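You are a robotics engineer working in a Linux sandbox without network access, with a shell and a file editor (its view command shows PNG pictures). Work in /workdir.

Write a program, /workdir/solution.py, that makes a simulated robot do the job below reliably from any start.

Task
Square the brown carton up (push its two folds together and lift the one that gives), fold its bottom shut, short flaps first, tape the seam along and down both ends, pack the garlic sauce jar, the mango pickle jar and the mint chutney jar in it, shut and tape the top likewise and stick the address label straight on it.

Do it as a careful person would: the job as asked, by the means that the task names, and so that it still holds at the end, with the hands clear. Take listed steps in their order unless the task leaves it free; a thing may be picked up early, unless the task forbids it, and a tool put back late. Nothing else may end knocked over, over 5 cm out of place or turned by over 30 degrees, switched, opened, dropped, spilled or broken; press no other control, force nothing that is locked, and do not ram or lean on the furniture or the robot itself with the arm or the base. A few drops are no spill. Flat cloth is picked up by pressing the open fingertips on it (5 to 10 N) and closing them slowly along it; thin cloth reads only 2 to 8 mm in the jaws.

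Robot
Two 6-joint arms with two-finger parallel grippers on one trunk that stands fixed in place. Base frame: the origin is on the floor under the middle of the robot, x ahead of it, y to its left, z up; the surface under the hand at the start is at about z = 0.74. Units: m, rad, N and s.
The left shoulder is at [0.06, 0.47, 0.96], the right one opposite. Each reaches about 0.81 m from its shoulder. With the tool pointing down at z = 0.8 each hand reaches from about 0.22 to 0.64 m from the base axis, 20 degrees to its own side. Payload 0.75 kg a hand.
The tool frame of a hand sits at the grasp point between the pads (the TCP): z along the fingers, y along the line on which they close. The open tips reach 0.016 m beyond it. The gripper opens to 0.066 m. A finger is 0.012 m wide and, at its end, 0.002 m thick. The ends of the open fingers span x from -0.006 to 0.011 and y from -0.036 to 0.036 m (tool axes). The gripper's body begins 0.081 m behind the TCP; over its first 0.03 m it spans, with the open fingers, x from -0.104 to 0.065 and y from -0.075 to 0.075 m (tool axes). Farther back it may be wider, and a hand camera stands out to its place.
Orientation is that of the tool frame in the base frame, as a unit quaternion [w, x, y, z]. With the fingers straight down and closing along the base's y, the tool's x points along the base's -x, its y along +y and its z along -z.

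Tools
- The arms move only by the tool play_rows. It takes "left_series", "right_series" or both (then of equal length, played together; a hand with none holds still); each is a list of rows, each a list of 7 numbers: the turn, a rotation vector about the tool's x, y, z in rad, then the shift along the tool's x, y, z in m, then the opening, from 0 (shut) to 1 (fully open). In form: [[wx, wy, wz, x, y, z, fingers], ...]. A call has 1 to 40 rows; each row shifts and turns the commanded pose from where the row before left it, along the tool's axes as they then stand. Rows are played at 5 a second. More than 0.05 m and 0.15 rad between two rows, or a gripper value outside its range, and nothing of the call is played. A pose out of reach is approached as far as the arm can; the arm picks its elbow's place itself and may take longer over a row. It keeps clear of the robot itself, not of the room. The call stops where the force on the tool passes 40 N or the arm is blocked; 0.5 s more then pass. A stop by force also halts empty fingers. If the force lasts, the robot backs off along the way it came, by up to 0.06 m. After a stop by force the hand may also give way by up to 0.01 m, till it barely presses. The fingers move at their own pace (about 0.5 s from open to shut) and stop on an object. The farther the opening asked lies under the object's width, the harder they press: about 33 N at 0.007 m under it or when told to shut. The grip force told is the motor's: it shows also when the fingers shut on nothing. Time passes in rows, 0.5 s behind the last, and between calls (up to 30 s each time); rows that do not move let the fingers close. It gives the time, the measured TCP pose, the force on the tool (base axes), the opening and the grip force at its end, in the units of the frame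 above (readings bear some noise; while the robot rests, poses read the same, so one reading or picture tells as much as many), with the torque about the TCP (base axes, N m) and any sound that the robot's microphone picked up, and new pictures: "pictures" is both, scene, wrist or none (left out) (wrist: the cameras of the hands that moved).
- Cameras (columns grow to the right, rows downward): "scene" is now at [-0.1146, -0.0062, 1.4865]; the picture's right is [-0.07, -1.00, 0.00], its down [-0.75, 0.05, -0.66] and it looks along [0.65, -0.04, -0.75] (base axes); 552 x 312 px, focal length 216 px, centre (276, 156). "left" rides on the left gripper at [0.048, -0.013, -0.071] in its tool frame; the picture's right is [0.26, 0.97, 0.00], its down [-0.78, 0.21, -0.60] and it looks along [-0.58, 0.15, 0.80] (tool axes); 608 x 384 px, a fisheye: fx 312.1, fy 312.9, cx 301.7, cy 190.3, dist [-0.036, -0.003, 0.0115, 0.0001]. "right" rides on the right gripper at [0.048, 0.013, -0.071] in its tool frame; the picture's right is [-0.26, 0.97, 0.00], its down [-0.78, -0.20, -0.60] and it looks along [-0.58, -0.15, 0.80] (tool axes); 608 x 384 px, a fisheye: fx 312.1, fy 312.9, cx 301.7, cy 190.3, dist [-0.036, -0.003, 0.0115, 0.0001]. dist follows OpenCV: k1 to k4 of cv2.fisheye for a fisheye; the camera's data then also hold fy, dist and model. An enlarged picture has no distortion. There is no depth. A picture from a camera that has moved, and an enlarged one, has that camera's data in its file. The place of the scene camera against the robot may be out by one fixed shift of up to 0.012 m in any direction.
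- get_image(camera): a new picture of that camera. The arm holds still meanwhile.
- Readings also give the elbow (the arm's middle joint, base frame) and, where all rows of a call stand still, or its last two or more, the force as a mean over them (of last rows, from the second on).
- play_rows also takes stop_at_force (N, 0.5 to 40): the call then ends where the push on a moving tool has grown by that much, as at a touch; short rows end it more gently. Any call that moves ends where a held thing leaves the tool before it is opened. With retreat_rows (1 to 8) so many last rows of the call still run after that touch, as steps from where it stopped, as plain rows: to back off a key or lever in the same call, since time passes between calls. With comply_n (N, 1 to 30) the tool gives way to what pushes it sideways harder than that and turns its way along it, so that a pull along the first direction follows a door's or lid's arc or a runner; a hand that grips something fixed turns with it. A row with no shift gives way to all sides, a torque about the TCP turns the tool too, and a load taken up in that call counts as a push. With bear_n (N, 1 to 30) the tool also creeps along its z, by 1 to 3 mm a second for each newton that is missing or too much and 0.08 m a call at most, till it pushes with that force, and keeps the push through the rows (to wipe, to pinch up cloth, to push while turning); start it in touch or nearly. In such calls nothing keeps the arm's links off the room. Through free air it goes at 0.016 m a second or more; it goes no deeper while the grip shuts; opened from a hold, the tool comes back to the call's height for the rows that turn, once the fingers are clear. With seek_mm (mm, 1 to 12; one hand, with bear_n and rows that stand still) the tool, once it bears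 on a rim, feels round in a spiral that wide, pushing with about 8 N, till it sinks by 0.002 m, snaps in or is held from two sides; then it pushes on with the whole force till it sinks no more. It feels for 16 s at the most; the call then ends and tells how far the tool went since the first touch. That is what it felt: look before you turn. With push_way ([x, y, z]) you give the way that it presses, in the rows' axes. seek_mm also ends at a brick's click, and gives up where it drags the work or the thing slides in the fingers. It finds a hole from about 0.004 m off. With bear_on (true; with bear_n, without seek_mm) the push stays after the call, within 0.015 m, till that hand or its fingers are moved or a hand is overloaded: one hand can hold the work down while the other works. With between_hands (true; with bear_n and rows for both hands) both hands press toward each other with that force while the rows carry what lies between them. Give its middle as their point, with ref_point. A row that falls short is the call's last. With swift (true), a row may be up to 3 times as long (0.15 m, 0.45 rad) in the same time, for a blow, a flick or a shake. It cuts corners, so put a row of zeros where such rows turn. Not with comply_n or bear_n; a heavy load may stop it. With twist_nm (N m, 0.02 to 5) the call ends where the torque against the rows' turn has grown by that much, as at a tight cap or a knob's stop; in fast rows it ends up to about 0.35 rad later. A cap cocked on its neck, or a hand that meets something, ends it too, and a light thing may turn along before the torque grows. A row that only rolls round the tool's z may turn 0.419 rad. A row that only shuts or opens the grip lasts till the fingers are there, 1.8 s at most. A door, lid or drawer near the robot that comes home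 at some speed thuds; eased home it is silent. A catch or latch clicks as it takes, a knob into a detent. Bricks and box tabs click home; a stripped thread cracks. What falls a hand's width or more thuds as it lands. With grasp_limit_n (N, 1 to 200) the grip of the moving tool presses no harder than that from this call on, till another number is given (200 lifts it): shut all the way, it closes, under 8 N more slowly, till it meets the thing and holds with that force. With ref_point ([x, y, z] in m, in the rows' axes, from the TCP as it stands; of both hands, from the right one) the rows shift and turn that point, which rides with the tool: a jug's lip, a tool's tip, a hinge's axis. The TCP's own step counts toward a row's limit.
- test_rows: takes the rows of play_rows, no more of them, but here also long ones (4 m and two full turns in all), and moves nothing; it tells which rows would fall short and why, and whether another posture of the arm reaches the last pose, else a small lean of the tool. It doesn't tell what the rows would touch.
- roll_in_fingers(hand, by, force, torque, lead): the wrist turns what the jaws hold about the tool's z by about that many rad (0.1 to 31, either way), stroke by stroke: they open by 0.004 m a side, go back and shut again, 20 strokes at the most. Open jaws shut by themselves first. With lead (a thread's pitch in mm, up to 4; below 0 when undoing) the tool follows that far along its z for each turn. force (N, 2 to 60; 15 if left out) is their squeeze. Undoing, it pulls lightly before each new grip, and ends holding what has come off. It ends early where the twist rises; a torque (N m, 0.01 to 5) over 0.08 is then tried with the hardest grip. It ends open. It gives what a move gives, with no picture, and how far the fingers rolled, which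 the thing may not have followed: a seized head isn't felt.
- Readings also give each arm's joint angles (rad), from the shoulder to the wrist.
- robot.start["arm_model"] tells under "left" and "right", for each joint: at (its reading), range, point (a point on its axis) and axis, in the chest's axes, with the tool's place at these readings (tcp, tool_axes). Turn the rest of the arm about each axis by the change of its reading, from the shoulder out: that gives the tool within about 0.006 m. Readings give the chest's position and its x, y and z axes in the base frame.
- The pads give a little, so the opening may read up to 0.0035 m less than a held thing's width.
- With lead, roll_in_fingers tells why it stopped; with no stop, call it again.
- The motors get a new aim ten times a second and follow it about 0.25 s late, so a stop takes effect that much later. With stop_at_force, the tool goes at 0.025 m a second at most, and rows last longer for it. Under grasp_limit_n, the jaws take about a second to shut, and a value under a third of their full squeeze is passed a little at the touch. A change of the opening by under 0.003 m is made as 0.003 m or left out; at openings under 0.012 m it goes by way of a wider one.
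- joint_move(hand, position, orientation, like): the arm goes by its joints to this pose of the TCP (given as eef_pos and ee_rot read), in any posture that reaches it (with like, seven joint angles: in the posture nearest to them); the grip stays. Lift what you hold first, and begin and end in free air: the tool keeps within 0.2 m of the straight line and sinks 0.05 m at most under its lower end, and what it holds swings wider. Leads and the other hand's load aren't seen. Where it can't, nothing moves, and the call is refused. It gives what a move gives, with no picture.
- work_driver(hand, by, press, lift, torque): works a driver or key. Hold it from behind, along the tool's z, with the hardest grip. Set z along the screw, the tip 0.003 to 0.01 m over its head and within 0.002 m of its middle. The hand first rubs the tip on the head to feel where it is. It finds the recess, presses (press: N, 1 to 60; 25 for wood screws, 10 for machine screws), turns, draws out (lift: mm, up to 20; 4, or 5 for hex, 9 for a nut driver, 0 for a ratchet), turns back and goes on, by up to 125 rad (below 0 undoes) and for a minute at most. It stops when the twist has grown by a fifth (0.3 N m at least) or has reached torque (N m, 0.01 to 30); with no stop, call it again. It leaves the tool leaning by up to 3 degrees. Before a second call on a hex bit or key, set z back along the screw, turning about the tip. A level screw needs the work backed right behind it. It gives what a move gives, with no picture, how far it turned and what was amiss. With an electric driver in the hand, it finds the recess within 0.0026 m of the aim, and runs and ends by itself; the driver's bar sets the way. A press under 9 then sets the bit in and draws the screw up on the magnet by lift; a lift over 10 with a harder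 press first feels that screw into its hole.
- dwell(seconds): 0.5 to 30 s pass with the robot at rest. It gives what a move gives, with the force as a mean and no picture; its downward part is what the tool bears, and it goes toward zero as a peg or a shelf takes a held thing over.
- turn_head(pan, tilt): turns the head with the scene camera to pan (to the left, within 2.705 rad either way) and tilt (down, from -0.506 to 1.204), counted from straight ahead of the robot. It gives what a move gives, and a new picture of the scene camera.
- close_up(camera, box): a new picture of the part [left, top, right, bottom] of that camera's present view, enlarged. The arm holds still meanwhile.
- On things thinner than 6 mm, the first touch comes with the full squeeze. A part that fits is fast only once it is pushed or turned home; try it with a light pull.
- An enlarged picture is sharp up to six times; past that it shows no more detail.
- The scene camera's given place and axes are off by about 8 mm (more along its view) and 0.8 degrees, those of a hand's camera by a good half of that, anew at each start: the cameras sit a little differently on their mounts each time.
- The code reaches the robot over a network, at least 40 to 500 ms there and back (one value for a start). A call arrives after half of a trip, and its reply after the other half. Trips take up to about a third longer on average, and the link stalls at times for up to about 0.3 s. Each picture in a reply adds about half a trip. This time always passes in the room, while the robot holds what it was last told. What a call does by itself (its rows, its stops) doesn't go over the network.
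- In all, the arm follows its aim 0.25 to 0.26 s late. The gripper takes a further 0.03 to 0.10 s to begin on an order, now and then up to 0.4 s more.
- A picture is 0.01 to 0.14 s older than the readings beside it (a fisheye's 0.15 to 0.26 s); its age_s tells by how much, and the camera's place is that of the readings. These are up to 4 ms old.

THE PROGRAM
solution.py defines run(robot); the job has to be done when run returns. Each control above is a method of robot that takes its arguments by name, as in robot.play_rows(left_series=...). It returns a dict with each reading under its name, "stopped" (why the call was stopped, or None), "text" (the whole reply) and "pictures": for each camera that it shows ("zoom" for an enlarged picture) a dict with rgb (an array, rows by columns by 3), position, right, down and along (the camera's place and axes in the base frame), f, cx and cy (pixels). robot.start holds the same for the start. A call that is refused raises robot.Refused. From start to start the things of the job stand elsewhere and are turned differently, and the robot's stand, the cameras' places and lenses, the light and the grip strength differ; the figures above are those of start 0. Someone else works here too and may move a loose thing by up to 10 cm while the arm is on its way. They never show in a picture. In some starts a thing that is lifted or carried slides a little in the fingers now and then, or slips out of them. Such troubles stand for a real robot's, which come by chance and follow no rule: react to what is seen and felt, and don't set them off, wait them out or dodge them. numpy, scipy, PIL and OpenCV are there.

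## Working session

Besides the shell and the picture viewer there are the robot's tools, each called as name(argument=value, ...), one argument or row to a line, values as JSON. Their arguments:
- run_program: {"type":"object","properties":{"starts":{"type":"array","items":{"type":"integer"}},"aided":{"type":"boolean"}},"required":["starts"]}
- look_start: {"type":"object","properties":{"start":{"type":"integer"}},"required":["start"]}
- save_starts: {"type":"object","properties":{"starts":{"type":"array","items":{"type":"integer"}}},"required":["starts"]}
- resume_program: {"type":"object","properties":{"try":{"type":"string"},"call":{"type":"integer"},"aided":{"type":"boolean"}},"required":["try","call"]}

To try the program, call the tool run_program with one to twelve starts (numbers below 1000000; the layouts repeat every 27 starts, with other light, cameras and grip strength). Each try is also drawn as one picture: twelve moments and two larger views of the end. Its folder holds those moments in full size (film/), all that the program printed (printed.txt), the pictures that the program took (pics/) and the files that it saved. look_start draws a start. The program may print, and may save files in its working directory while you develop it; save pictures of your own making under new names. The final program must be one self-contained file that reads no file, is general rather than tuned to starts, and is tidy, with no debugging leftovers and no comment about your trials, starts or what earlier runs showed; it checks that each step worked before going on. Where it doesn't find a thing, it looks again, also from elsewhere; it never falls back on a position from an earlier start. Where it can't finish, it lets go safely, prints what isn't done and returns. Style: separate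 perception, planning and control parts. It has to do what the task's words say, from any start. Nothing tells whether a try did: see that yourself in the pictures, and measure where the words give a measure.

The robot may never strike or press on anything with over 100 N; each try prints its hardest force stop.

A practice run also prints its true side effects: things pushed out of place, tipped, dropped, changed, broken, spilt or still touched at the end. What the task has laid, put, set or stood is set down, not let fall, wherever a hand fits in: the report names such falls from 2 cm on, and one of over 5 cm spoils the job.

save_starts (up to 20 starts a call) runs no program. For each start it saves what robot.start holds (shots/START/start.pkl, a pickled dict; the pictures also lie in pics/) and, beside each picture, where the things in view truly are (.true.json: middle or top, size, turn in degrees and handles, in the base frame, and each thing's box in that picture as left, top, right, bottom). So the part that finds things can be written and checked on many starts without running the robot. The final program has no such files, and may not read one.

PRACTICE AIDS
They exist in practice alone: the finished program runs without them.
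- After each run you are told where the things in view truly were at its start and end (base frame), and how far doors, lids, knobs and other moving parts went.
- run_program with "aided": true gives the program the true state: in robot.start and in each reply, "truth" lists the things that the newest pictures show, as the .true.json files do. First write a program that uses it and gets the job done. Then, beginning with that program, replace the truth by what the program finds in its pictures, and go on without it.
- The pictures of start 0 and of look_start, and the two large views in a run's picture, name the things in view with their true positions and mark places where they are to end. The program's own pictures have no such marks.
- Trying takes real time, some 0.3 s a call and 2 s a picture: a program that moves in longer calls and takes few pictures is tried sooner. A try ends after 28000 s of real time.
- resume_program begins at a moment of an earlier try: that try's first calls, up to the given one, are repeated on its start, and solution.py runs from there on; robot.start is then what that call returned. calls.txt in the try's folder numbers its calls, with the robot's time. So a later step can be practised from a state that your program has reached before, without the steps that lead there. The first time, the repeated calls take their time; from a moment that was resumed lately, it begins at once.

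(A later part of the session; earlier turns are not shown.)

run_program(
  starts=[216,217,218,219,221,223,238,242],
  aided=true,
)

```text
start 216: the program ran to its end; ended at 971 s after 555 calls; force stops 0; side effects: none; picture: runs/085_start216/film.png
truly, at the start (base frame, m): brown carton middle [0.442, -0.068, 0.742], turned -69.0 degrees; garlic sauce jar middle [0.42, 0.348, 0.782], turned -90.0 degrees; brown carton inside top [0.401, -0.085, 0.813], turned -69.0 degrees; mango pickle jar middle [0.42, 0.268, 0.782], turned -90.0 degrees; mint chutney jar middle [0.42, 0.188, 0.782], turned -90.0 degrees; address label middle [0.56, 0.224, 0.815], turned -101.0 degrees; brown carton left bottom flap middle [0.353, -0.066, 0.748], turned to 0.0 degrees (shut 90.0, open 0.0); brown carton front bottom flap middle [0.362, -0.1, 0.742], turned to 0.0 degrees (shut 90.0, open 0.0); brown carton left wall middle [0.429, -0.036, 0.748], turned to 2.0 degrees (shut 90.0, open 0.0); brown carton left top flap middle [0.506, -0.005, 0.748], turned to 0.0 degrees (shut 90.0, open 0.0); brown carton back bottom flap middle [0.413, -0.23, 0.751], turned to 0.0 degrees (shut 90.0, open 0.0); brown carton front top flap middle [0.523, -0.037, 0.742], turned to 0.0 degrees (shut 90.0, open 0.0); brown carton back wall middle [0.494, -0.199, 0.751], turned to 178.0 degrees (shut 90.0, open 0.0); preserves board middle [0.42, 0.268, 0.744], turned -90.0 degrees; brown carton back top flap middle [0.574, -0.167, 0.751], turned to 0.0 degrees (shut 90.0, open 0.0); label feeder middle [0.592, 0.217, 0.777], turned -101.0 degrees
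truly, at the end (base frame, m): brown carton middle [0.703, -0.349, 0.861], turned 12.0 degrees; garlic sauce jar middle [0.42, 0.348, 0.782], turned -90.0 degrees; mango pickle jar middle [0.42, 0.268, 0.782], turned -90.0 degrees; mint chutney jar middle [0.42, 0.188, 0.782], turned -90.0 degrees; address label middle [0.56, 0.224, 0.815], turned -101.0 degrees; striped tea towel middle [0.016, 0.63, 0.987], its own corners [[0.157, 0.637, 0.862], [-0.118, 0.643, 0.861], [-0.118, 0.621, 0.87], [0.155, 0.625, 0.869]], 6% lying open; red tape gun middle [0.469, -0.468, 0.769], turned 33.0 degrees; preserves board middle [0.42, 0.268, 0.744], turned -90.0 degrees; brown carton left wall middle [0.584, -0.3, 0.861], turned to 89.9 degrees (shut 90.0, open 0.0); brown carton left bottom flap middle [0.619, -0.293, 0.91], turned to 86.9 degrees (shut 90.0, open 0.0)
truly, parts that move: brown carton left bottom flap turns from 90 (shut) to 0 (open) degrees: 0 at the start, 0 to 97.4 on the way, 86.9 at the end; brown carton front bottom flap turns from 90 (shut) to 0 (open) degrees: 0 at the start, 0 to 90.3 on the way, 51.5 at the end; brown carton left wall turns from 90 (shut) to 0 (open) degrees: 2 at the start, 2 to 135 on the way, 89.9 at the end; brown carton left top flap turns from 90 (shut) to 0 (open) degrees: 0 at the start, 0 to 0 on the way, 0 at the end; brown carton back bottom flap turns from 90 (shut) to 0 (open) degrees: 0 at the start, -0.7 to 90.4 on the way, 51.5 at the end; brown carton front top flap turns from 90 (shut) to 0 (open) degrees: 0 at the start, -3.1 to 2.6 on the way, 0.9 at the end; brown carton back wall turns from 90 (shut) to 0 (open) degrees: 178 at the start, 45 to 178 on the way, 90.1 at the end; brown carton back top flap turns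 from 90 (shut) to 0 (open) degrees: 0 at the start, -5.5 to 2.6 on the way, 0.5 at the end
07:10:22 [266] Trouble in folding the bottom shut: the flaps do not stay down
[394] Trouble in taping the bottom: the tape has not stuck all along
[535] Trouble in taping the bottom: the carton is not to be seen as it should be
[545] Trouble in taping the bottom: the carton is not to be seen as it should be
[555] Trouble in taping the bottom: the carton is not to be seen as it should be
steps 0:153 1:224 2:535 cpu 59 07:36:46

start 217: the program ran to its end; ended at 906 s after 585 calls; force stops 1, the hardest at 40 N; side effects: tape gun is still touched; picture: runs/085_start217/film.png
truly, at the start (base frame, m): garlic sauce jar middle [0.437, 0.245, 0.782], turned -115.0 degrees; brown carton inside top [0.431, -0.105, 0.813], turned -97.0 degrees; mango pickle jar middle [0.403, 0.172, 0.782], turned -115.0 degrees; mint chutney jar middle [0.369, 0.1, 0.782], turned -115.0 degrees; address label middle [0.591, 0.178, 0.815], turned -105.0 degrees; brown carton front bottom flap middle [0.389, -0.1, 0.742], turned to 0.0 degrees (shut 90.0, open 0.0); brown carton left bottom flap middle [0.397, -0.065, 0.748], turned to 0.0 degrees (shut 90.0, open 0.0); brown carton back bottom flap middle [0.372, -0.238, 0.751], turned to 0.0 degrees (shut 90.0, open 0.0); brown carton left wall middle [0.479, -0.075, 0.748], turned to 2.0 degrees (shut 90.0, open 0.0); brown carton back wall middle [0.458, -0.249, 0.751], turned to 178.0 degrees (shut 90.0, open 0.0); preserves board middle [0.403, 0.172, 0.744], turned -115.0 degrees; brown carton left top flap middle [0.561, -0.085, 0.748], turned to 0.0 degrees (shut 90.0, open 0.0); brown carton front top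 flap middle [0.561, -0.121, 0.742], turned to 0.0 degrees (shut 90.0, open 0.0); brown carton back top flap middle [0.544, -0.259, 0.751], turned to 0.0 degrees (shut 90.0, open 0.0)
truly, at the end (base frame, m): brown carton middle [0.297, -0.078, 0.864], turned -11.0 degrees; garlic sauce jar middle [0.437, 0.245, 0.782], turned -115.0 degrees; brown carton inside top [0.307, -0.008, 0.909], turned -11.0 degrees; mango pickle jar middle [0.403, 0.172, 0.782], turned -115.0 degrees; mint chutney jar middle [0.369, 0.1, 0.782], turned -115.0 degrees; address label middle [0.591, 0.178, 0.815], turned -105.0 degrees; red tape gun middle [0.469, -0.517, 0.889], turned 21.0 degrees; striped tea towel middle [0.016, 0.63, 0.987], its own corners [[0.157, 0.637, 0.862], [-0.118, 0.643, 0.861], [-0.118, 0.621, 0.87], [0.156, 0.625, 0.869]], 6% lying open; folded orange t-shirt middle [0.485, -0.945, 0.771], turned -89.0 degrees; folded white t-shirt middle [0.495, -0.941, 0.75], turned -91.0 degrees; brown carton back bottom flap middle [0.313, 0.037, 0.94], turned to 47.3 degrees (shut 90.0, open 0.0); brown carton back wall middle [0.323, 0.063, 0.866], turned to 90.0 degrees (shut 90.0, open 0.0)
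truly, parts that move: brown carton front bottom flap turns from 90 (shut) to 0 (open) degrees: 0 at the start, 0 to 90.3 on the way, 49.8 at the end; brown carton left bottom flap turns from 90 (shut) to 0 (open) degrees: 0 at the start, 0 to 98 on the way, 86.6 at the end; brown carton back bottom flap turns from 90 (shut) to 0 (open) degrees: 0 at the start, 0 to 90.3 on the way, 47.3 at the end; brown carton left wall turns from 90 (shut) to 0 (open) degrees: 2 at the start, 2 to 135 on the way, 90 at the end; brown carton back wall turns from 90 (shut) to 0 (open) degrees: 178 at the start, 45 to 178 on the way, 90 at the end; brown carton left top flap turns from 90 (shut) to 0 (open) degrees: 0 at the start, 0 to 0 on the way, 0 at the end; brown carton front top flap turns from 90 (shut) to 0 (open) degrees: 0 at the start, -1 to 3.3 on the way, 1.4 at the end; brown carton back top flap turns from 90 (shut) to 0 (open) degrees: 0 at the start, -2.2 to 1.9 on the way, 1 at the end
07:10:25 [395] Trouble in taping the bottom: a pose was out of reach
[491] Trouble in taping the bottom: stopped in row 3 (right hand): the force on the tool passed its limit at 40 N (t
[523] Trouble in taping the bottom: no hand finds a way to lead the gun over the carton
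[554] Trouble in taping the bottom: no hand finds a way to lead the gun over the carton
[585] Trouble in taping the bottom: no hand finds a way to lead the gun over the carton
steps 0:143 1:222 2:634 cpu 50 07:34:58

start 218: the program ran to its end; ended at 523 s after 291 calls; force stops 0; side effects: carton is still touched; picture: runs/085_start218/film.png
truly, at the start (base frame, m): garlic sauce jar middle [0.422, 0.124, 0.782], turned 80.0 degrees; brown carton inside top [0.453, -0.123, 0.813], turned -84.0 degrees; mango pickle jar middle [0.435, 0.202, 0.782], turned 80.0 degrees; mint chutney jar middle [0.449, 0.281, 0.782], turned 80.0 degrees; address label middle [0.618, 0.12, 0.815], turned -68.0 degrees; brown carton left bottom flap middle [0.412, -0.092, 0.748], turned to 0.0 degrees (shut 90.0, open 0.0); brown carton front bottom flap middle [0.412, -0.127, 0.742], turned to 0.0 degrees (shut 90.0, open 0.0); brown carton left wall middle [0.494, -0.083, 0.748], turned to 2.0 degrees (shut 90.0, open 0.0); brown carton back bottom flap middle [0.426, -0.266, 0.751], turned to 0.0 degrees (shut 90.0, open 0.0); brown carton back wall middle [0.512, -0.257, 0.751], turned to 178.0 degrees (shut 90.0, open 0.0); brown carton left top flap middle [0.576, -0.075, 0.748], turned to 0.0 degrees (shut 90.0, open 0.0); brown carton front top flap middle [0.584, -0.11, 0.742], turned to 0.0 degrees (shut 90.0, open 0.0); preserves board middle [0.435, 0.202, 0.744], turned 80.0 degrees; brown carton back top flap middle [0.598, -0.249, 0.751], turned to 0.0 degrees (shut 90.0, open 0.0)
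truly, at the end (base frame, m): brown carton middle [0.213, 0.026, 0.818], turned -103.0 degrees; garlic sauce jar middle [0.422, 0.124, 0.782], turned 80.0 degrees; brown carton inside top [0.255, 0.007, 0.889], turned -103.0 degrees; mango pickle jar middle [0.435, 0.202, 0.782], turned 80.0 degrees; mint chutney jar middle [0.449, 0.281, 0.782], turned 80.0 degrees; address label middle [0.618, 0.12, 0.815], turned -68.0 degrees; striped tea towel middle [0.066, 0.63, 0.987], its own corners [[0.207, 0.637, 0.862], [-0.068, 0.643, 0.861], [-0.068, 0.621, 0.87], [0.206, 0.625, 0.869]], 6% lying open; brown carton left wall middle [0.3, 0.111, 0.861], turned to 89.9 degrees (shut 90.0, open 0.0); brown carton left bottom flap middle [0.268, 0.077, 0.905], turned to 79.8 degrees (shut 90.0, open 0.0); brown carton right wall middle [0.251, -0.096, 0.837], turned to 89.9 degrees (shut 90.0, open 0.0); brown carton right bottom flap middle [0.235, -0.062, 0.888], turned to 79.9 degrees (shut 90.0, open 0.0); brown carton back bottom flap middle [0.291, -0.008, 0.951], turned to 17.1 degrees (shut 90.0, open 0.0); red tape gun middle [0.524, -0.509, 0.769], turned 11.0 degrees; brown carton left top flap middle [0.336, 0.11, 0.787], turned to 0.3 degrees (shut 90.0, open 0.0); preserves board middle [0.435, 0.202, 0.744], turned 80.0 degrees; brown carton front bottom flap middle [0.185, 0.023, 0.899], turned to 17.1 degrees (shut 90.0, open 0.0)
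truly, parts that move: brown carton left bottom flap turns from 90 (shut) to 0 (open) degrees: 0 at the start, 0 to 97 on the way, 79.8 at the end; brown carton front bottom flap turns from 90 (shut) to 0 (open) degrees: 0 at the start, 0 to 44 on the way, 17.1 at the end; brown carton left wall turns from 90 (shut) to 0 (open) degrees: 2 at the start, 2 to 135 on the way, 89.9 at the end; brown carton back bottom flap turns from 90 (shut) to 0 (open) degrees: 0 at the start, -0.6 to 43 on the way, 17.1 at the end; brown carton back wall turns from 90 (shut) to 0 (open) degrees: 178 at the start, 45 to 178 on the way, 90.1 at the end; brown carton left top flap turns from 90 (shut) to 0 (open) degrees: 0 at the start, 0 to 0.3 on the way, 0.3 at the end; brown carton front top flap turns from 90 (shut) to 0 (open) degrees: 0 at the start, -1.3 to 2.4 on the way, -0.4 at the end; brown carton back top flap turns from 90 (shut) to 0 (open) degrees: 0 at the start, -0.3 to 2.9 on the way, 0.7 at the end
07:10:24 [59] Trouble in looking the table over: a pose was out of reach
[249] Trouble in folding the bottom shut: the carton is not to be seen as it should be
[265] Trouble in folding the bottom shut: the carton is not to be seen as it should be
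[276] Trouble in folding the bottom shut: the carton is not to be seen as it should be
[291] Trouble in folding the bottom shut: the carton is not to be seen as it should be
steps 0:266 1:377 cpu 40 07:22:34

start 219: the program ran to its end; ended at 705 s after 422 calls; force stops 0; side effects: tape gun is still touched; picture: runs/085_start219/film.png
truly, at the start (base frame, m): brown carton middle [0.486, -0.062, 0.742], turned -98.0 degrees; garlic sauce jar middle [0.313, 0.415, 0.782], turned -81.0 degrees; brown carton inside top [0.442, -0.056, 0.813], turned -98.0 degrees; mango pickle jar middle [0.325, 0.336, 0.782], turned -81.0 degrees; mint chutney jar middle [0.337, 0.257, 0.782], turned -81.0 degrees; address label middle [0.492, 0.272, 0.815], turned -69.0 degrees; preserves board middle [0.325, 0.336, 0.744], turned -81.0 degrees; label feeder middle [0.523, 0.284, 0.777], turned -69.0 degrees; red napkin middle [0.578, 0.526, 0.755], its own corners [[0.609, 0.56, 0.741], [0.659, 0.51, 0.741], [0.622, 0.448, 0.741], [0.486, 0.602, 0.741]], 32% lying open; brown carton left bottom flap middle [0.409, -0.017, 0.748], turned to 0.0 degrees (shut 90.0, open 0.0); brown carton front bottom flap middle [0.401, -0.051, 0.742], turned to 0.0 degrees (shut 90.0, open 0.0); brown carton back bottom flap middle [0.382, -0.19, 0.751], turned to 0.0 degrees (shut 90.0, open 0.0); brown carton left wall middle [0.491, -0.027, 0.748], turned to 2.0 degrees (shut 90.0, open 0.0); brown carton back wall middle [0.468, -0.201, 0.751], turned to 178.0 degrees (shut 90.0, open 0.0); brown carton left top flap middle [0.573, -0.038, 0.748], turned to 0.0 degrees (shut 90.0, open 0.0); brown carton front top flap middle [0.572, -0.074, 0.742], turned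 to 0.0 degrees (shut 90.0, open 0.0)
truly, at the end (base frame, m): brown carton middle [0.222, -0.068, 0.861], turned -65.0 degrees; garlic sauce jar middle [0.313, 0.415, 0.782], turned -81.0 degrees; brown carton inside top [0.287, -0.037, 0.906], turned -65.0 degrees; mango pickle jar middle [0.325, 0.336, 0.782], turned -81.0 degrees; mint chutney jar middle [0.337, 0.257, 0.782], turned -81.0 degrees; address label middle [0.492, 0.272, 0.815], turned -69.0 degrees; red tape gun middle [0.454, -0.382, 0.882], turned -5.0 degrees; brown carton right wall middle [0.331, -0.132, 0.861], turned to 92.1 degrees (shut 90.0, open 0.0); brown carton right top flap middle [0.331, -0.132, 0.779], turned to -0.0 degrees (shut 90.0, open 0.0); brown carton right bottom flap middle [0.315, -0.1, 0.909], turned to 88.4 degrees (shut 90.0, open 0.0); preserves board middle [0.325, 0.336, 0.744], turned -81.0 degrees; brown carton front bottom flap middle [0.246, -0.057, 0.936], turned to 47.9 degrees (shut 90.0, open 0.0); brown carton front top flap middle [0.223, -0.067, 0.775], turned to 1.6 degrees (shut 90.0, open 0.0); brown carton back bottom flap middle [0.324, -0.014, 0.934], turned to 52.6 degrees (shut 90.0, open 0.0); brown carton back wall middle [0.35, -0.002, 0.861], turned to 87.9 degrees (shut 90.0, open 0.0); brown carton back top flap middle [0.35, -0.002, 0.775], turned to 0.2 degrees (shut 90.0, open 0.0)
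truly, parts that move: brown carton left bottom flap turns from 90 (shut) to 0 (open) degrees: 0 at the start, 0 to 97.5 on the way, 88.5 at the end; brown carton front bottom flap turns from 90 (shut) to 0 (open) degrees: 0 at the start, 0 to 90.3 on the way, 47.9 at the end; brown carton back bottom flap turns from 90 (shut) to 0 (open) degrees: 0 at the start, -1.5 to 90.3 on the way, 52.6 at the end; brown carton left wall turns from 90 (shut) to 0 (open) degrees: 2 at the start, 2 to 135 on the way, 92.1 at the end; brown carton back wall turns from 90 (shut) to 0 (open) degrees: 178 at the start, 45 to 178 on the way, 87.9 at the end; brown carton left top flap turns from 90 (shut) to 0 (open) degrees: 0 at the start, 0 to 0 on the way, 0 at the end; brown carton front top flap turns from 90 (shut) to 0 (open) degrees: 0 at the start, -0.9 to 4.4 on the way, 1.6 at the end; brown carton right bottom flap turns from 90 (shut) to 0 (open) degrees: -0 at the start, -0 to 104.5 on the way, 88.4 at the end
07:09:57 [303] Trouble in taping the bottom: stopped in row 1 (right hand): the arm was blocked
[335] Trouble in taping the bottom: no hand finds a way to lead the gun over the carton
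[361] Trouble in taping the bottom: no hand finds a way to lead the gun over the carton
[393] Trouble in taping the bottom: no hand finds a way to lead the gun over the carton
[422] Trouble in taping the bottom: no hand finds a way to lead the gun over the carton
steps 0:136 1:220 2:391 cpu 39 07:28:33

start 221: the program ran to its end; ended at 1057 s after 514 calls; force stops 0; side effects: none; picture: runs/085_start221/film.png
truly, at the start (base frame, m): brown carton middle [0.456, -0.092, 0.742], turned -88.0 degrees; garlic sauce jar middle [0.414, 0.3, 0.782], turned -101.0 degrees; brown carton inside top [0.411, -0.093, 0.813], turned -88.0 degrees; mango pickle jar middle [0.398, 0.222, 0.782], turned -101.0 degrees; mint chutney jar middle [0.382, 0.143, 0.782], turned -101.0 degrees; address label middle [0.523, 0.158, 0.815], turned -84.0 degrees; brown carton left bottom flap middle [0.372, -0.059, 0.748], turned to 0.0 degrees (shut 90.0, open 0.0); brown carton front bottom flap middle [0.37, -0.094, 0.742], turned to 0.0 degrees (shut 90.0, open 0.0); brown carton left wall middle [0.455, -0.057, 0.748], turned to 2.0 degrees (shut 90.0, open 0.0); preserves board middle [0.398, 0.222, 0.744], turned -101.0 degrees; brown carton back bottom flap middle [0.374, -0.234, 0.751], turned to 0.0 degrees (shut 90.0, open 0.0); brown carton back wall middle [0.46, -0.232, 0.751], turned to 178.0 degrees (shut 90.0, open 0.0); brown carton left top flap middle [0.537, -0.054, 0.748], turned to 0.0 degrees (shut 90.0, open 0.0); label feeder middle [0.556, 0.162, 0.777], turned -84.0 degrees; brown carton front top flap middle [0.542, -0.089, 0.742], turned to 0.0 degrees (shut 90.0, open 0.0); brown carton back top flap middle [0.546, -0.229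, 0.751], turned to 0.0 degrees (shut 90.0, open 0.0)
truly, at the end (base frame, m): brown carton middle [0.473, -0.16, 0.792], turned -75.0 degrees; garlic sauce jar middle [0.414, 0.3, 0.782], turned -101.0 degrees; mango pickle jar middle [0.398, 0.222, 0.782], turned -101.0 degrees; address label middle [0.523, 0.158, 0.815], turned -84.0 degrees; brown carton right top flap middle [0.431, -0.282, 0.875], turned to -0.0 degrees (shut 90.0, open 0.0); brown carton back top flap middle [0.335, -0.197, 0.879], turned to 1.0 degrees (shut 90.0, open 0.0); brown carton right wall middle [0.431, -0.282, 0.792], turned to 89.6 degrees (shut 90.0, open 0.0); brown carton back wall middle [0.334, -0.197, 0.792], turned to 90.4 degrees (shut 90.0, open 0.0); red tape gun middle [0.425, -0.534, 0.769], turned 15.0 degrees; striped tea towel middle [-0.034, 0.68, 0.987], its own corners [[0.107, 0.687, 0.862], [-0.168, 0.693, 0.861], [-0.168, 0.671, 0.87], [0.106, 0.675, 0.869]], 6% lying open; brown carton front top flap middle [0.473, -0.159, 0.879], turned to -0.6 degrees (shut 90.0, open 0.0); preserves board middle [0.398, 0.222, 0.744], turned -101.0 degrees; brown carton right bottom flap middle [0.422, -0.247, 0.746], turned to 89.8 degrees (shut 90.0, open 0.0); brown carton left top flap middle [0.376, -0.075, 0.875], turned to 0.0 degrees (shut 90.0, open 0.0)
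truly, parts that move: brown carton left bottom flap turns from 90 (shut) to 0 (open) degrees: 0 at the start, 0 to 104.8 on the way, 89.8 at the end; brown carton front bottom flap turns from 90 (shut) to 0 (open) degrees: 0 at the start, 0 to 90.3 on the way, 90.1 at the end; brown carton left wall turns from 90 (shut) to 0 (open) degrees: 2 at the start, 2 to 135 on the way, 89.6 at the end; brown carton back bottom flap turns from 90 (shut) to 0 (open) degrees: 0 at the start, -0.5 to 90.3 on the way, 90.1 at the end; brown carton back wall turns from 90 (shut) to 0 (open) degrees: 178 at the start, 45 to 178 on the way, 90.4 at the end; brown carton left top flap turns from 90 (shut) to 0 (open) degrees: 0 at the start, 0 to 0 on the way, 0 at the end; brown carton front top flap turns from 90 (shut) to 0 (open) degrees: 0 at the start, -3 to 2 on the way, -0.6 at the end; brown carton back top flap turns from 90 (shut) to 0 (open) degrees: 0 at the start, -1.3 to 2.7 on the way, 1 at the end
07:10:25 [250] Trouble in folding the bottom shut: the flaps do not stay down
[352] Trouble in taping the bottom: the tape has not stuck all along
[499] Trouble in packing the jars: the mint chutney jar is not to be seen in the carton
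[508] Trouble in packing the jars: the mint chutney jar is not to be seen
[514] Trouble in packing the jars: the mint chutney jar is not to be seen
steps 0:164 1:272 2:562 3:919 4:978 cpu 68 07:38:02

start 223: the program ran to its end; ended at 879 s after 430 calls; force stops 0; side effects: none; picture: runs/085_start223/film.png
truly, at the start (base frame, m): brown carton middle [0.456, 0.012, 0.742], turned -129.0 degrees; garlic sauce jar middle [0.302, 0.353, 0.782], turned -56.0 degrees; brown carton inside top [0.421, 0.041, 0.813], turned -129.0 degrees; mango pickle jar middle [0.347, 0.287, 0.782], turned -56.0 degrees; mint chutney jar middle [0.392, 0.221, 0.782], turned -56.0 degrees; address label middle [0.526, 0.277, 0.815], turned -59.0 degrees; brown carton back bottom flap middle [0.3, -0.041, 0.751], turned to 0.0 degrees (shut 90.0, open 0.0); preserves board middle [0.347, 0.287, 0.744], turned -56.0 degrees; brown carton right bottom flap middle [0.281, -0.071, 0.744], turned to -0.0 degrees (shut 90.0, open 0.0); brown carton back wall middle [0.367, -0.096, 0.751], turned to 178.0 degrees (shut 90.0, open 0.0); brown carton front bottom flap middle [0.389, 0.067, 0.742], turned to 0.0 degrees (shut 90.0, open 0.0); label feeder middle [0.554, 0.294, 0.777], turned -59.0 degrees; brown carton left bottom flap middle [0.414, 0.092, 0.748], turned to 0.0 degrees (shut 90.0, open 0.0); brown carton back top flap middle [0.434, -0.151, 0.751], turned to 0.0 degrees (shut 90.0, open 0.0); brown carton left wall middle [0.478, 0.039, 0.748], turned to 2.0 degrees (shut 90.0, open 0.0); brown carton front top flap middle [0.523, -0.042, 0.742], turned to 0.0 degrees (shut 90.0, open 0.0)
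truly, at the end (base frame, m): brown carton middle [0.473, -0.148, 0.792], turned -75.0 degrees; garlic sauce jar middle [0.302, 0.353, 0.782], turned -56.0 degrees; mango pickle jar middle [0.347, 0.287, 0.782], turned -56.0 degrees; address label middle [0.526, 0.277, 0.815], turned -59.0 degrees; brown carton right top flap middle [0.431, -0.269, 0.875], turned to -0.0 degrees (shut 90.0, open 0.0); brown carton back top flap middle [0.335, -0.184, 0.879], turned to 1.2 degrees (shut 90.0, open 0.0); brown carton right wall middle [0.431, -0.269, 0.792], turned to 89.9 degrees (shut 90.0, open 0.0); preserves board middle [0.347, 0.287, 0.744], turned -56.0 degrees; red tape gun middle [0.425, -0.361, 0.769], turned 7.0 degrees; brown carton back wall middle [0.334, -0.184, 0.792], turned to 90.1 degrees (shut 90.0, open 0.0); brown carton front top flap middle [0.473, -0.148, 0.879], turned to -0.1 degrees (shut 90.0, open 0.0); brown carton right bottom flap middle [0.422, -0.235, 0.746], turned to 89.8 degrees (shut 90.0, open 0.0); brown carton left top flap middle [0.376, -0.063, 0.875], turned to 0.0 degrees (shut 90.0, open 0.0); striped tea towel middle [-0.034, 0.73, 0.987], its own corners [[0.107, 0.737, 0.862], [-0.168, 0.743, 0.861], [-0.168, 0.721, 0.87], [0.106, 0.725, 0.869]], 6% lying open; label feeder middle [0.554, 0.294, 0.777], turned -59.0 degrees
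truly, parts that move: brown carton back bottom flap turns from 90 (shut) to 0 (open) degrees: 0 at the start, -1.3 to 90.3 on the way, 90.1 at the end; brown carton right bottom flap turns from 90 (shut) to 0 (open) degrees: -0 at the start, -0 to 104.7 on the way, 89.8 at the end; brown carton back wall turns from 90 (shut) to 0 (open) degrees: 178 at the start, 45 to 178 on the way, 90.1 at the end; brown carton front bottom flap turns from 90 (shut) to 0 (open) degrees: 0 at the start, 0 to 90.3 on the way, 90.2 at the end; brown carton left bottom flap turns from 90 (shut) to 0 (open) degrees: 0 at the start, 0 to 105 on the way, 89.8 at the end; brown carton back top flap turns from 90 (shut) to 0 (open) degrees: 0 at the start, -0.9 to 1.8 on the way, 1.2 at the end; brown carton left wall turns from 90 (shut) to 0 (open) degrees: 2 at the start, 2 to 135 on the way, 89.9 at the end; brown carton front top flap turns from 90 (shut) to 0 (open) degrees: 0 at the start, -1.5 to 1.6 on the way, -0.1 at the end
07:09:56 [250] Trouble in folding the bottom shut: the flaps do not stay down
[409] Trouble in packing the jars: the mint chutney jar is not to be seen in the carton
[418] Trouble in packing the jars: the mint chutney jar is not to be seen
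[424] Trouble in packing the jars: the mint chutney jar is not to be seen
[430] Trouble in packing the jars: the mint chutney jar is not to be seen
steps 0:152 1:245 2:565 3:744 4:794 cpu 63 07:33:18

start 238: the program ran to its end; ended at 1196 s after 607 calls; force stops 0; side effects: none; picture: runs/085_start238/film.png
truly, at the start (base frame, m): brown carton middle [0.449, -0.103, 0.742], turned -82.0 degrees; garlic sauce jar middle [0.356, 0.08, 0.782], turned 76.0 degrees; brown carton inside top [0.405, -0.109, 0.813], turned -82.0 degrees; mango pickle jar middle [0.375, 0.157, 0.782], turned 76.0 degrees; mint chutney jar middle [0.394, 0.235, 0.782], turned 76.0 degrees; address label middle [0.533, 0.276, 0.815], turned -114.0 degrees; brown carton left bottom flap middle [0.363, -0.079, 0.748], turned to 0.0 degrees (shut 90.0, open 0.0); brown carton front bottom flap middle [0.364, -0.114, 0.742], turned to 0.0 degrees (shut 90.0, open 0.0); brown carton left wall middle [0.445, -0.068, 0.748], turned to 2.0 degrees (shut 90.0, open 0.0); brown carton back bottom flap middle [0.382, -0.253, 0.751], turned to 0.0 degrees (shut 90.0, open 0.0); brown carton back wall middle [0.468, -0.241, 0.751], turned to 178.0 degrees (shut 90.0, open 0.0); brown carton left top flap middle [0.526, -0.057, 0.748], turned to 0.0 degrees (shut 90.0, open 0.0); preserves board middle [0.375, 0.157, 0.744], turned 76.0 degrees; brown carton front top flap middle [0.535, -0.091, 0.742], turned to 0.0 degrees (shut 90.0, open 0.0); label feeder middle [0.563, 0.263, 0.777], turned -114.0 degrees; brown carton back top flap middle [0.553, -0.23, 0.751], turned to 0.0 degrees (shut 90.0, open 0.0)
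truly, at the end (base frame, m): brown carton middle [0.345, -0.167, 0.861], turned -34.0 degrees; garlic sauce jar middle [0.36, 0.08, 0.782], turned 77.0 degrees; brown carton inside top [0.384, -0.107, 0.906], turned -34.0 degrees; mango pickle jar middle [0.378, 0.158, 0.782], turned 77.0 degrees; mint chutney jar middle [0.395, 0.236, 0.782], turned 77.0 degrees; address label middle [0.533, 0.276, 0.815], turned -114.0 degrees; brown carton front bottom flap middle [0.364, -0.137, 0.912], turned to 89.9 degrees (shut 90.0, open 0.0); red tape gun middle [0.427, -0.447, 0.769], turned 29.0 degrees; brown carton right bottom flap middle [0.444, -0.146, 0.908], turned to 89.7 degrees (shut 90.0, open 0.0); brown carton left bottom flap middle [0.325, -0.068, 0.908], turned to 89.7 degrees (shut 90.0, open 0.0); brown carton right wall middle [0.474, -0.166, 0.861], turned to 89.6 degrees (shut 90.0, open 0.0); brown carton front top flap middle [0.344, -0.167, 0.775], turned to -0.4 degrees (shut 90.0, open 0.0); brown carton back bottom flap middle [0.405, -0.077, 0.912], turned to 90.0 degrees (shut 90.0, open 0.0); brown carton left wall middle [0.295, -0.048, 0.861], turned to 89.6 degrees (shut 90.0, open 0.0); preserves board middle [0.378, 0.158, 0.744], turned 77.0 degrees
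truly, parts that move: brown carton left bottom flap turns from 90 (shut) to 0 (open) degrees: 0 at the start, 0 to 102.2 on the way, 89.7 at the end; brown carton front bottom flap turns from 90 (shut) to 0 (open) degrees: 0 at the start, 0 to 90.3 on the way, 89.9 at the end; brown carton left wall turns from 90 (shut) to 0 (open) degrees: 2 at the start, 2 to 135 on the way, 89.6 at the end; brown carton back bottom flap turns from 90 (shut) to 0 (open) degrees: 0 at the start, -0.7 to 90.4 on the way, 90 at the end; brown carton back wall turns from 90 (shut) to 0 (open) degrees: 178 at the start, 45 to 178 on the way, 90.4 at the end; brown carton left top flap turns from 90 (shut) to 0 (open) degrees: 0 at the start, -1.1 to 7.4 on the way, 1 at the end; brown carton front top flap turns from 90 (shut) to 0 (open) degrees: 0 at the start, -5.5 to 3.8 on the way, -0.4 at the end; brown carton back top flap turns from 90 (shut) to 0 (open) degrees: 0 at the start, -1.5 to 10.4 on the way, 1.6 at the end
07:09:56 [296] Trouble in folding the bottom shut: the flaps do not stay down
[419] Trouble in taping the bottom: the tape has not stuck all along
[510] Trouble in taping the bottom: the tape has not stuck all along
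[601] Trouble in turning the carton over: there is no room to turn the carton over
[607] Trouble in turning the carton over: there is no room to turn the carton over
steps 0:156 1:260 2:628 3:1181 cpu 88 07:44:57

start 242: the program ran to its end; ended at 1250 s after 648 calls; force stops 1, the hardest at 40 N; side effects: none; picture: runs/085_start242/film.png
truly, at the start (base frame, m): brown carton middle [0.416, -0.14, 0.742], turned -125.0 degrees; garlic sauce jar middle [0.322, 0.213, 0.782], turned -64.0 degrees; brown carton inside top [0.379, -0.115, 0.813], turned -125.0 degrees; mango pickle jar middle [0.357, 0.141, 0.782], turned -64.0 degrees; mint chutney jar middle [0.392, 0.069, 0.782], turned -64.0 degrees; address label middle [0.538, 0.215, 0.815], turned -124.0 degrees; preserves board middle [0.357, 0.141, 0.744], turned -64.0 degrees; brown carton left bottom flap middle [0.368, -0.065, 0.748], turned to 0.0 degrees (shut 90.0, open 0.0); brown carton front bottom flap middle [0.345, -0.091, 0.742], turned to 0.0 degrees (shut 90.0, open 0.0); brown carton back bottom flap middle [0.265, -0.206, 0.751], turned to 0.0 degrees (shut 90.0, open 0.0); brown carton left wall middle [0.436, -0.112, 0.748], turned to 2.0 degrees (shut 90.0, open 0.0); brown carton back wall middle [0.336, -0.255, 0.751], turned to 178.0 degrees (shut 90.0, open 0.0); label feeder middle [0.566, 0.196, 0.777], turned -124.0 degrees; brown carton left top flap middle [0.504, -0.159, 0.748], turned to 0.0 degrees (shut 90.0, open 0.0); brown carton front top flap middle [0.487, -0.19, 0.742], turned to 0.0 degrees (shut 90.0, open 0.0); brown carton back top flap middle [0.407, -0.305, 0.751], turned to 0.0 degrees (shut 90.0, open 0.0)
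truly, at the end (base frame, m): brown carton middle [0.333, -0.18, 0.861], turned -38.0 degrees; garlic sauce jar middle [0.322, 0.213, 0.782], turned -64.0 degrees; brown carton inside top [0.377, -0.124, 0.906], turned -38.0 degrees; mango pickle jar middle [0.357, 0.141, 0.782], turned -64.0 degrees; mint chutney jar middle [0.392, 0.07, 0.782], turned -64.0 degrees; address label middle [0.538, 0.215, 0.815], turned -124.0 degrees; red tape gun middle [0.421, -0.105, 0.943], turned -106.0 degrees; brown carton left bottom flap middle [0.322, -0.081, 0.907], turned to 91.5 degrees (shut 90.0, open 0.0); brown carton front bottom flap middle [0.355, -0.152, 0.912], turned to 90.6 degrees (shut 90.0, open 0.0); brown carton back bottom flap middle [0.401, -0.096, 0.912], turned to 90.2 degrees (shut 90.0, open 0.0); brown carton right bottom flap middle [0.434, -0.168, 0.907], turned to 91.7 degrees (shut 90.0, open 0.0); brown carton left wall middle [0.294, -0.058, 0.861], turned to 89.3 degrees (shut 90.0, open 0.0); brown carton back wall middle [0.423, -0.068, 0.861], turned to 90.7 degrees (shut 90.0, open 0.0); brown carton right wall middle [0.462, -0.19, 0.861], turned to 89.3 degrees (shut 90.0, open 0.0); brown carton left top flap middle [0.294, -0.058, 0.779], turned to 0.0 degrees (shut 90.0, open 0.0); brown carton front top flap middle [0.333, -0.18, 0.775], turned to 0.3 degrees (shut 90.0, open 0.0)
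truly, parts that move: brown carton left bottom flap turns from 90 (shut) to 0 (open) degrees: 0 at the start, 0 to 97.4 on the way, 91.5 at the end; brown carton front bottom flap turns from 90 (shut) to 0 (open) degrees: 0 at the start, 0 to 90.6 on the way, 90.6 at the end; brown carton back bottom flap turns from 90 (shut) to 0 (open) degrees: 0 at the start, -1.2 to 90.3 on the way, 90.2 at the end; brown carton left wall turns from 90 (shut) to 0 (open) degrees: 2 at the start, 2 to 135 on the way, 89.3 at the end; brown carton back wall turns from 90 (shut) to 0 (open) degrees: 178 at the start, 45 to 178 on the way, 90.7 at the end; brown carton left top flap turns from 90 (shut) to 0 (open) degrees: 0 at the start, 0 to 0 on the way, 0 at the end; brown carton front top flap turns from 90 (shut) to 0 (open) degrees: 0 at the start, -1.3 to 6.3 on the way, 0.3 at the end; brown carton back top flap turns from 90 (shut) to 0 (open) degrees: 0 at the start, -7.4 to 2.6 on the way, 0.9 at the end
07:09:57 [134] Trouble in squaring the carton up: stopped in row 5 (left hand): the force on the tool passed its limit at 40 
[422] Trouble in taping the bottom: the tape has not stuck all along
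[512] Trouble in taping the bottom: the tape has not stuck all along
[600] Trouble in taping the bottom: the tape has not stuck all along
[648] Trouble in taping the bottom: the tape gun has slipped out of the right hand
steps 0:147 1:412 2:659 cpu 73 07:47:05
```

```bash
cd /workdir
grep -h "touch_folds\|lift_fold" runs/085_*/log.txt | cut -c12-80 | paste - - | cut -c1-120; for s in 216 242; do echo == $s; sed -n '/== squaring/,/== folding/p' runs/085_start$s/log.txt | grep -v "find_jar\|find_gun\|> start" | sed 's/ up\[.*\] lo\[[0-9, ]*\]//; s/z\[.*\]//' | cut -c1-130; done
```

```text
touch_folds slack (-4 -0 -4) right z 8.7 miss -0.5 	lift_fold (26, 0.046) below 0.0010 
touch_folds slack (-3 0 -4) right z 8.4 miss 0.0 	lift_fold (26, 0.046) below 0.0010 
touch_folds slack (-3 -0 -5) right z 8.1 miss -0.3 	lift_fold (26, 0.046) below 0.0010 
touch_folds slack (-3 0 -3) right z 9.9 miss 0.1 	lift_fold (32, 0.04) below 0.0010 
touch_folds slack (-4 0 -5) right z 7.4 miss -0.6 	lift_fold (32, 0.04) below 0.0010 
touch_folds slack (-0 0 -3) right z 8.6 miss -1.9 	lift_fold (26, 0.046) below 0.0010 
touch_folds slack (-4 0 -2) right z 9.7 miss -0.3 	lift_fold (26, 0.046) below 0.0010 
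touch_folds slack (-3 0 -9) right z 8.3 miss -0.5 	lift_fold (32, 0.04) below 0.0010 
touch_folds slack (-6 0 -1) right z 10.7 miss 1.3 	lift_fold None below 0.0020 
touch_folds slack (-2 0 -3) right z 24.6 miss 0.5 	lift_fold (32, 0.04) below 0.0020 
== 216
  78   153 == squaring the carton up
  78   153 > bring SQUARING
  94   181 touch_folds slack (-4 -0 -4) right z 8.7 miss -0.5 
 103   191 lift_fold (26, 0.046) below 0.0010 
 122   224 find_carton (482 -158 814) y-68.9 sq88 lies | TRUE (482 -161 814) y-68.9  sq87  
 122   224 == folding the bottom shut
== 242
  77   147 == squaring the carton up
  77   147 > bring SQUARING
  77   147   place [(455 -170 746) y-77.0 sq2 lies -1] [5s]
  77   147   > move_gun_aside
  77   147     > take_gun
  84   172       grasp right tape gun gap 0.0218 miss (2 -1 -0) 
  86   175     > lay_gun (420 -535 769)
  87   175       gun_grip (-37 -17 -7) beta 35.4 gap 0.0218 
  97   203     find_carton (376 -198 746) y-124.9 sq2 lies | TRUE (376 -197 753) y-124.6  sq2  
  97   203   place [(425 -200 746) y-70.0 sq2 lies 0.3526] [5s]
  97   203   > carry (425 -200 746) y-70.0 sq2 lies
 109   233     find_carton (421 -195 746) y-76.6 sq2 lies | TRUE (421 -195 746) y-76.4  sq2  
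 121   253 touch_folds slack (-3 0 -9) right z 8.3 miss -0.5 
 131   265 lift_fold (32, 0.04) below 0.0010 
 132   267 STOPPED stopped in row 5 (left hand): the force on the tool passed its limit at 40 N (the readings are from after the s
 134   269 PRINT Trouble in squaring the carton up: stopped in row 5 (left hand): the force on the tool passed its limit at 40 N (
 134   269 > recover
 134   269   > withdraw left right
 142   276   find_carton (423 -189 754) y-78.7 sq8 lies | TRUE (424 -189 753) y-78.4  sq8  
 142   276 > bring SQUARING
 142   276   place [(485 -170 754) y-84.0 sq8 lies 0.3524] 
 142   276   > carry (485 -170 754) y-84.0 sq8 lies
 146   290       settle left FAILED miss (-1 1 -6) 
 156   304     find_carton (486 -171 746) y-84.0 sq2 lies | TRUE (485 -171 749) y-83.8  sq4  
 170   328 touch_folds slack (-6 0 -1) right z 10.7 miss 1.3 
 177   336 lift_fold None below 0.0020 
 177   336 > withdraw left right
 182   343 find_carton (491 -166 754) y-82.9 sq8 lies | TRUE (492 -166 753) y-82.4  sq8  
 182   343 > bring SQUARING
 195   365 touch_folds slack (-2 0 -3) right z 24.6 miss 0.5 
 205   377 lift_fold (32, 0.04) below 0.0020 
 224   412 find_carton (496 -197 813) y-84.0 sq85 lies | TRUE (497 -198 813) y-84.3  sq84  
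 224   412 == folding the bottom shut
```

```bash
cd /workdir; sed -n '/== folding/,/== taping/p' runs/085_start219/log.txt | grep -v "find_jar\|find_gun\|> start\|> bring" | sed 's/ lo\[[0-9, ]*\]//; s/z\[.*\]//; s/  */ /g; s/follow //' | cut -c1-150 | head -44
```

```text
 129 220 == folding the bottom shut
 129 220 place [(375 -60 861) y-92.0 sq85 lies up[0, 0, 0, 0] 0.4165] 
 129 220 > carry (375 -60 861) y-92.0 sq85 lies up[0, 0, 0, 0]
 134 234 grasp right carton gap 0.0028 miss (1 -0 -3) 
 140 246 find_carton (385 -58 861) y-91.8 sq96 stands up[6, 1, -4, 1] | TRUE (378 -61 860) y-92.6 sq84 
 140 246 > fold_shorts
 145 262 find_carton (385 -58 861) y-91.0 sq91 stands up[5, 47, -4, 47] | TRUE (378 -62 860) y-91.5 sq89 lb45 rb45 
 145 262 > hook_longs
 152 279 l e(0 1 4) F[ 2 -2 7] g66 r e(0 -1 5) F[5 0 7] g66| TRUE (379 -61 861) y-91.9 sq89 lb52 rb51 
 153 280 l e(2 2 10) F[ 1 -1 10] g66 r e(-2 1 10) F[ 4 0 11] g66| TRUE (380 -61 861) y-91.8 sq89 fb1 lb97 rb97 
 154 282 l e(4 -1 17) F[-7 7 10] g66 r e(-2 5 18) F[17 7 5] g66| TRUE (382 -63 861) y-88.6 sq87 bb8 fb14 lb95 rb95 
 155 283 l e(6 -4 22) F[-13 9 14] g63 r e(-3 8 22) F[22 10 6] g61| TRUE (380 -63 861) y-88.8 sq87 bb12 fb19 ft2 lb94 rb94 
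 156 285 STOPPED stopped in row 1 (right hand): the held thing left the tool; the commanded pose is now the measured one
 159 288 l e(13 -11 27) F[-8 -6 19] g50 r e(-1 10 25) F[14 6 16] g50| TRUE (377 -66 861) y-91.0 sq87 bb19 fb28 ft2 lb94 rb94 
 160 290 STOPPED stopped in row 2 (right hand): the held thing left the tool; the commanded pose is now the measured one
 163 294 l e(15 -11 31) F[-7 -8 22] g35 r e(-2 10 27) F[ 6 2 19] g35| TRUE (373 -66 861) y-95.8 sq88 bb30 fb47 lb93 rb94 
 164 295 l e(5 -0 16) F[ 9 -14 2] g57 r e(1 3 15) F[-13 -8 10] g57| TRUE (377 -63 861) y-99.4 sq88 bb15 bt3 fb29 lb94 rb94 
 165 298 l e(-4 2 -2) F[-2 -1 -9] g66 r e(1 -3 2) F[-1 0 -8] g65| TRUE (376 -61 861) y-101.9 sq90 bb14 fb20 lb82 rb80 
 167 306 find_carton (384 -58 861) y-101.2 sq91 stands up[19, 82, 14, 84] | TRUE (376 -62 861) y-102.0 sq90 bb14 fb20 rb80 
 167 306 > hook_longs
 170 316 l e(-0 -0 -1) F[-2 4 3] g66 r e(-1 -0 1) F[5 1 5] g65| TRUE (376 -61 861) y-101.9 sq90 bb14 fb20 lb82 rb80 
 171 318 l e(2 2 10) F[ 3 0 11] g65 r e(-3 1 9) F[ 5 0 13] g64| TRUE (377 -61 861) y-102.1 sq90 bb14 fb20 lb97 rb104 
 172 319 l e(3 4 18) F[-7 8 11] g65 r e(-4 0 17) F[10 5 7] g64| TRUE (378 -62 861) y-100.9 sq89 bb14 fb26 lb95 rb100 
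 173 320 l e(4 4 23) F[-8 5 13] g65 r e(-6 2 22) F[10 5 12] g63| TRUE (378 -62 861) y-100.9 sq89 bb14 fb28 lb95 rb99 
 174 321 l e(7 -1 26) F[-14 8 16] g50 r e(-7 7 25) F[17 10 8] g49| TRUE (377 -62 861) y-100.4 sq87 bb22 fb39 lb94 rb98 
 175 323 STOPPED stopped in row 2 (right hand): the held thing left the tool; the commanded pose is now the measured one
 178 326 l e(14 -5 30) F[-1 -8 22] g35 r e(-5 10 27) F[12 6 20] g35| TRUE (374 -64 861) y-102.1 sq87 bb30 bt-3 fb54 lb94 rb98 
 179 328 l e(7 -2 17) F[ 11 -14 3] g57 r e(-2 4 15) F[-10 -6 11] g56| TRUE (374 -64 861) y-104.0 sq89 bb16 bt-4 fb30 ft2 lb94 rb98 
 180 332 l e(0 -2 -1) F[-2 0 -9] g65 r e(1 -0 -1) F[-1 0 -8] g65| TRUE (372 -63 861) y-108.3 sq90 bb16 bt-1 fb25 lb83 rb82 
 182 337 find_carton (379 -60 861) y-107.7 sq90 stands up[19, 78, 20, 88] | TRUE (372 -63 861) y-108.3 sq90 bb16 fb25 rb82 
 182 337 > hook_longs
 185 349 l e(0 -0 2) F[ 4 -1 6] g65 r e(-0 -1 2) F[4 1 6] g65| TRUE (372 -63 861) y-108.3 sq90 bb16 bt-1 fb25 lb83 rb82 
 186 351 l e(2 2 10) F[ 3 -1 11] g65 r e(-2 0 9) F[ 4 -1 13] g64| TRUE (373 -63 861) y-108.3 sq90 bb16 fb25 lb98 rb97 
 187 352 l e(2 5 18) F[-6 7 11] g65 r e(-4 -2 17) F[9 4 8] g64| TRUE (374 -63 861) y-107.5 sq89 bb16 fb25 lb95 rb94 
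 188 353 l e(4 4 23) F[-4 6 18] g61 r e(-4 2 21) F[8 6 8] g61| TRUE (372 -63 861) y-107.1 sq88 bb17 bt-2 fb31 lb95 rb94 
 189 355 l e(7 1 26) F[-13 8 17] g50 r e(-6 5 25) F[19 11 10] g49| TRUE (371 -64 861) y-107.1 sq87 bb29 bt-2 fb41 lb95 rb91 
 190 356 STOPPED stopped in row 2 (right hand): the held thing left the tool; the commanded pose is now the measured one
 193 359 l e(12 1 31) F[ 6 -9 26] g34 r e(-7 8 28) F[ 5 1 20] g34| TRUE (374 -65 861) y-107.7 sq87 bb46 fb53 lb94 rb91 
 194 360 l e(7 -1 16) F[ 11 -13 4] g57 r e(-3 3 15) F[-10 -6 14] g56| TRUE (373 -65 861) y-108.6 sq88 bb22 fb28 lb94 rb94 
 195 364 l e(-1 -1 -1) F[-2 -1 -9] g65 r e(0 0 -1) F[ -2 0 -10] g65| TRUE (372 -65 861) y-111.9 sq90 bb22 fb26 lb84 rb83 
 197 372 find_carton (376 -61 861) y-111.4 sq90 stands up[24, 74, 23, 86] | TRUE (372 -65 861) y-111.8 sq90 bb22 fb26 rb83 
 197 372 > fold_longs
 202 383 l e(6 -7 5) F[-14 12 4] g0 r e(1 9 9) F[14 3 1] g0| TRUE (373 -68 861) y-114.5 sq90 bb39 fb43 ft2 lb86 rb86 
 203 385 l e(2 2 8) F[ 3 -3 10] g0 r e(-2 3 7) F[3 4 9] g0| TRUE (374 -68 861) y-114.5 sq90 bb90 fb88 ft2 lb90 rb90 
```

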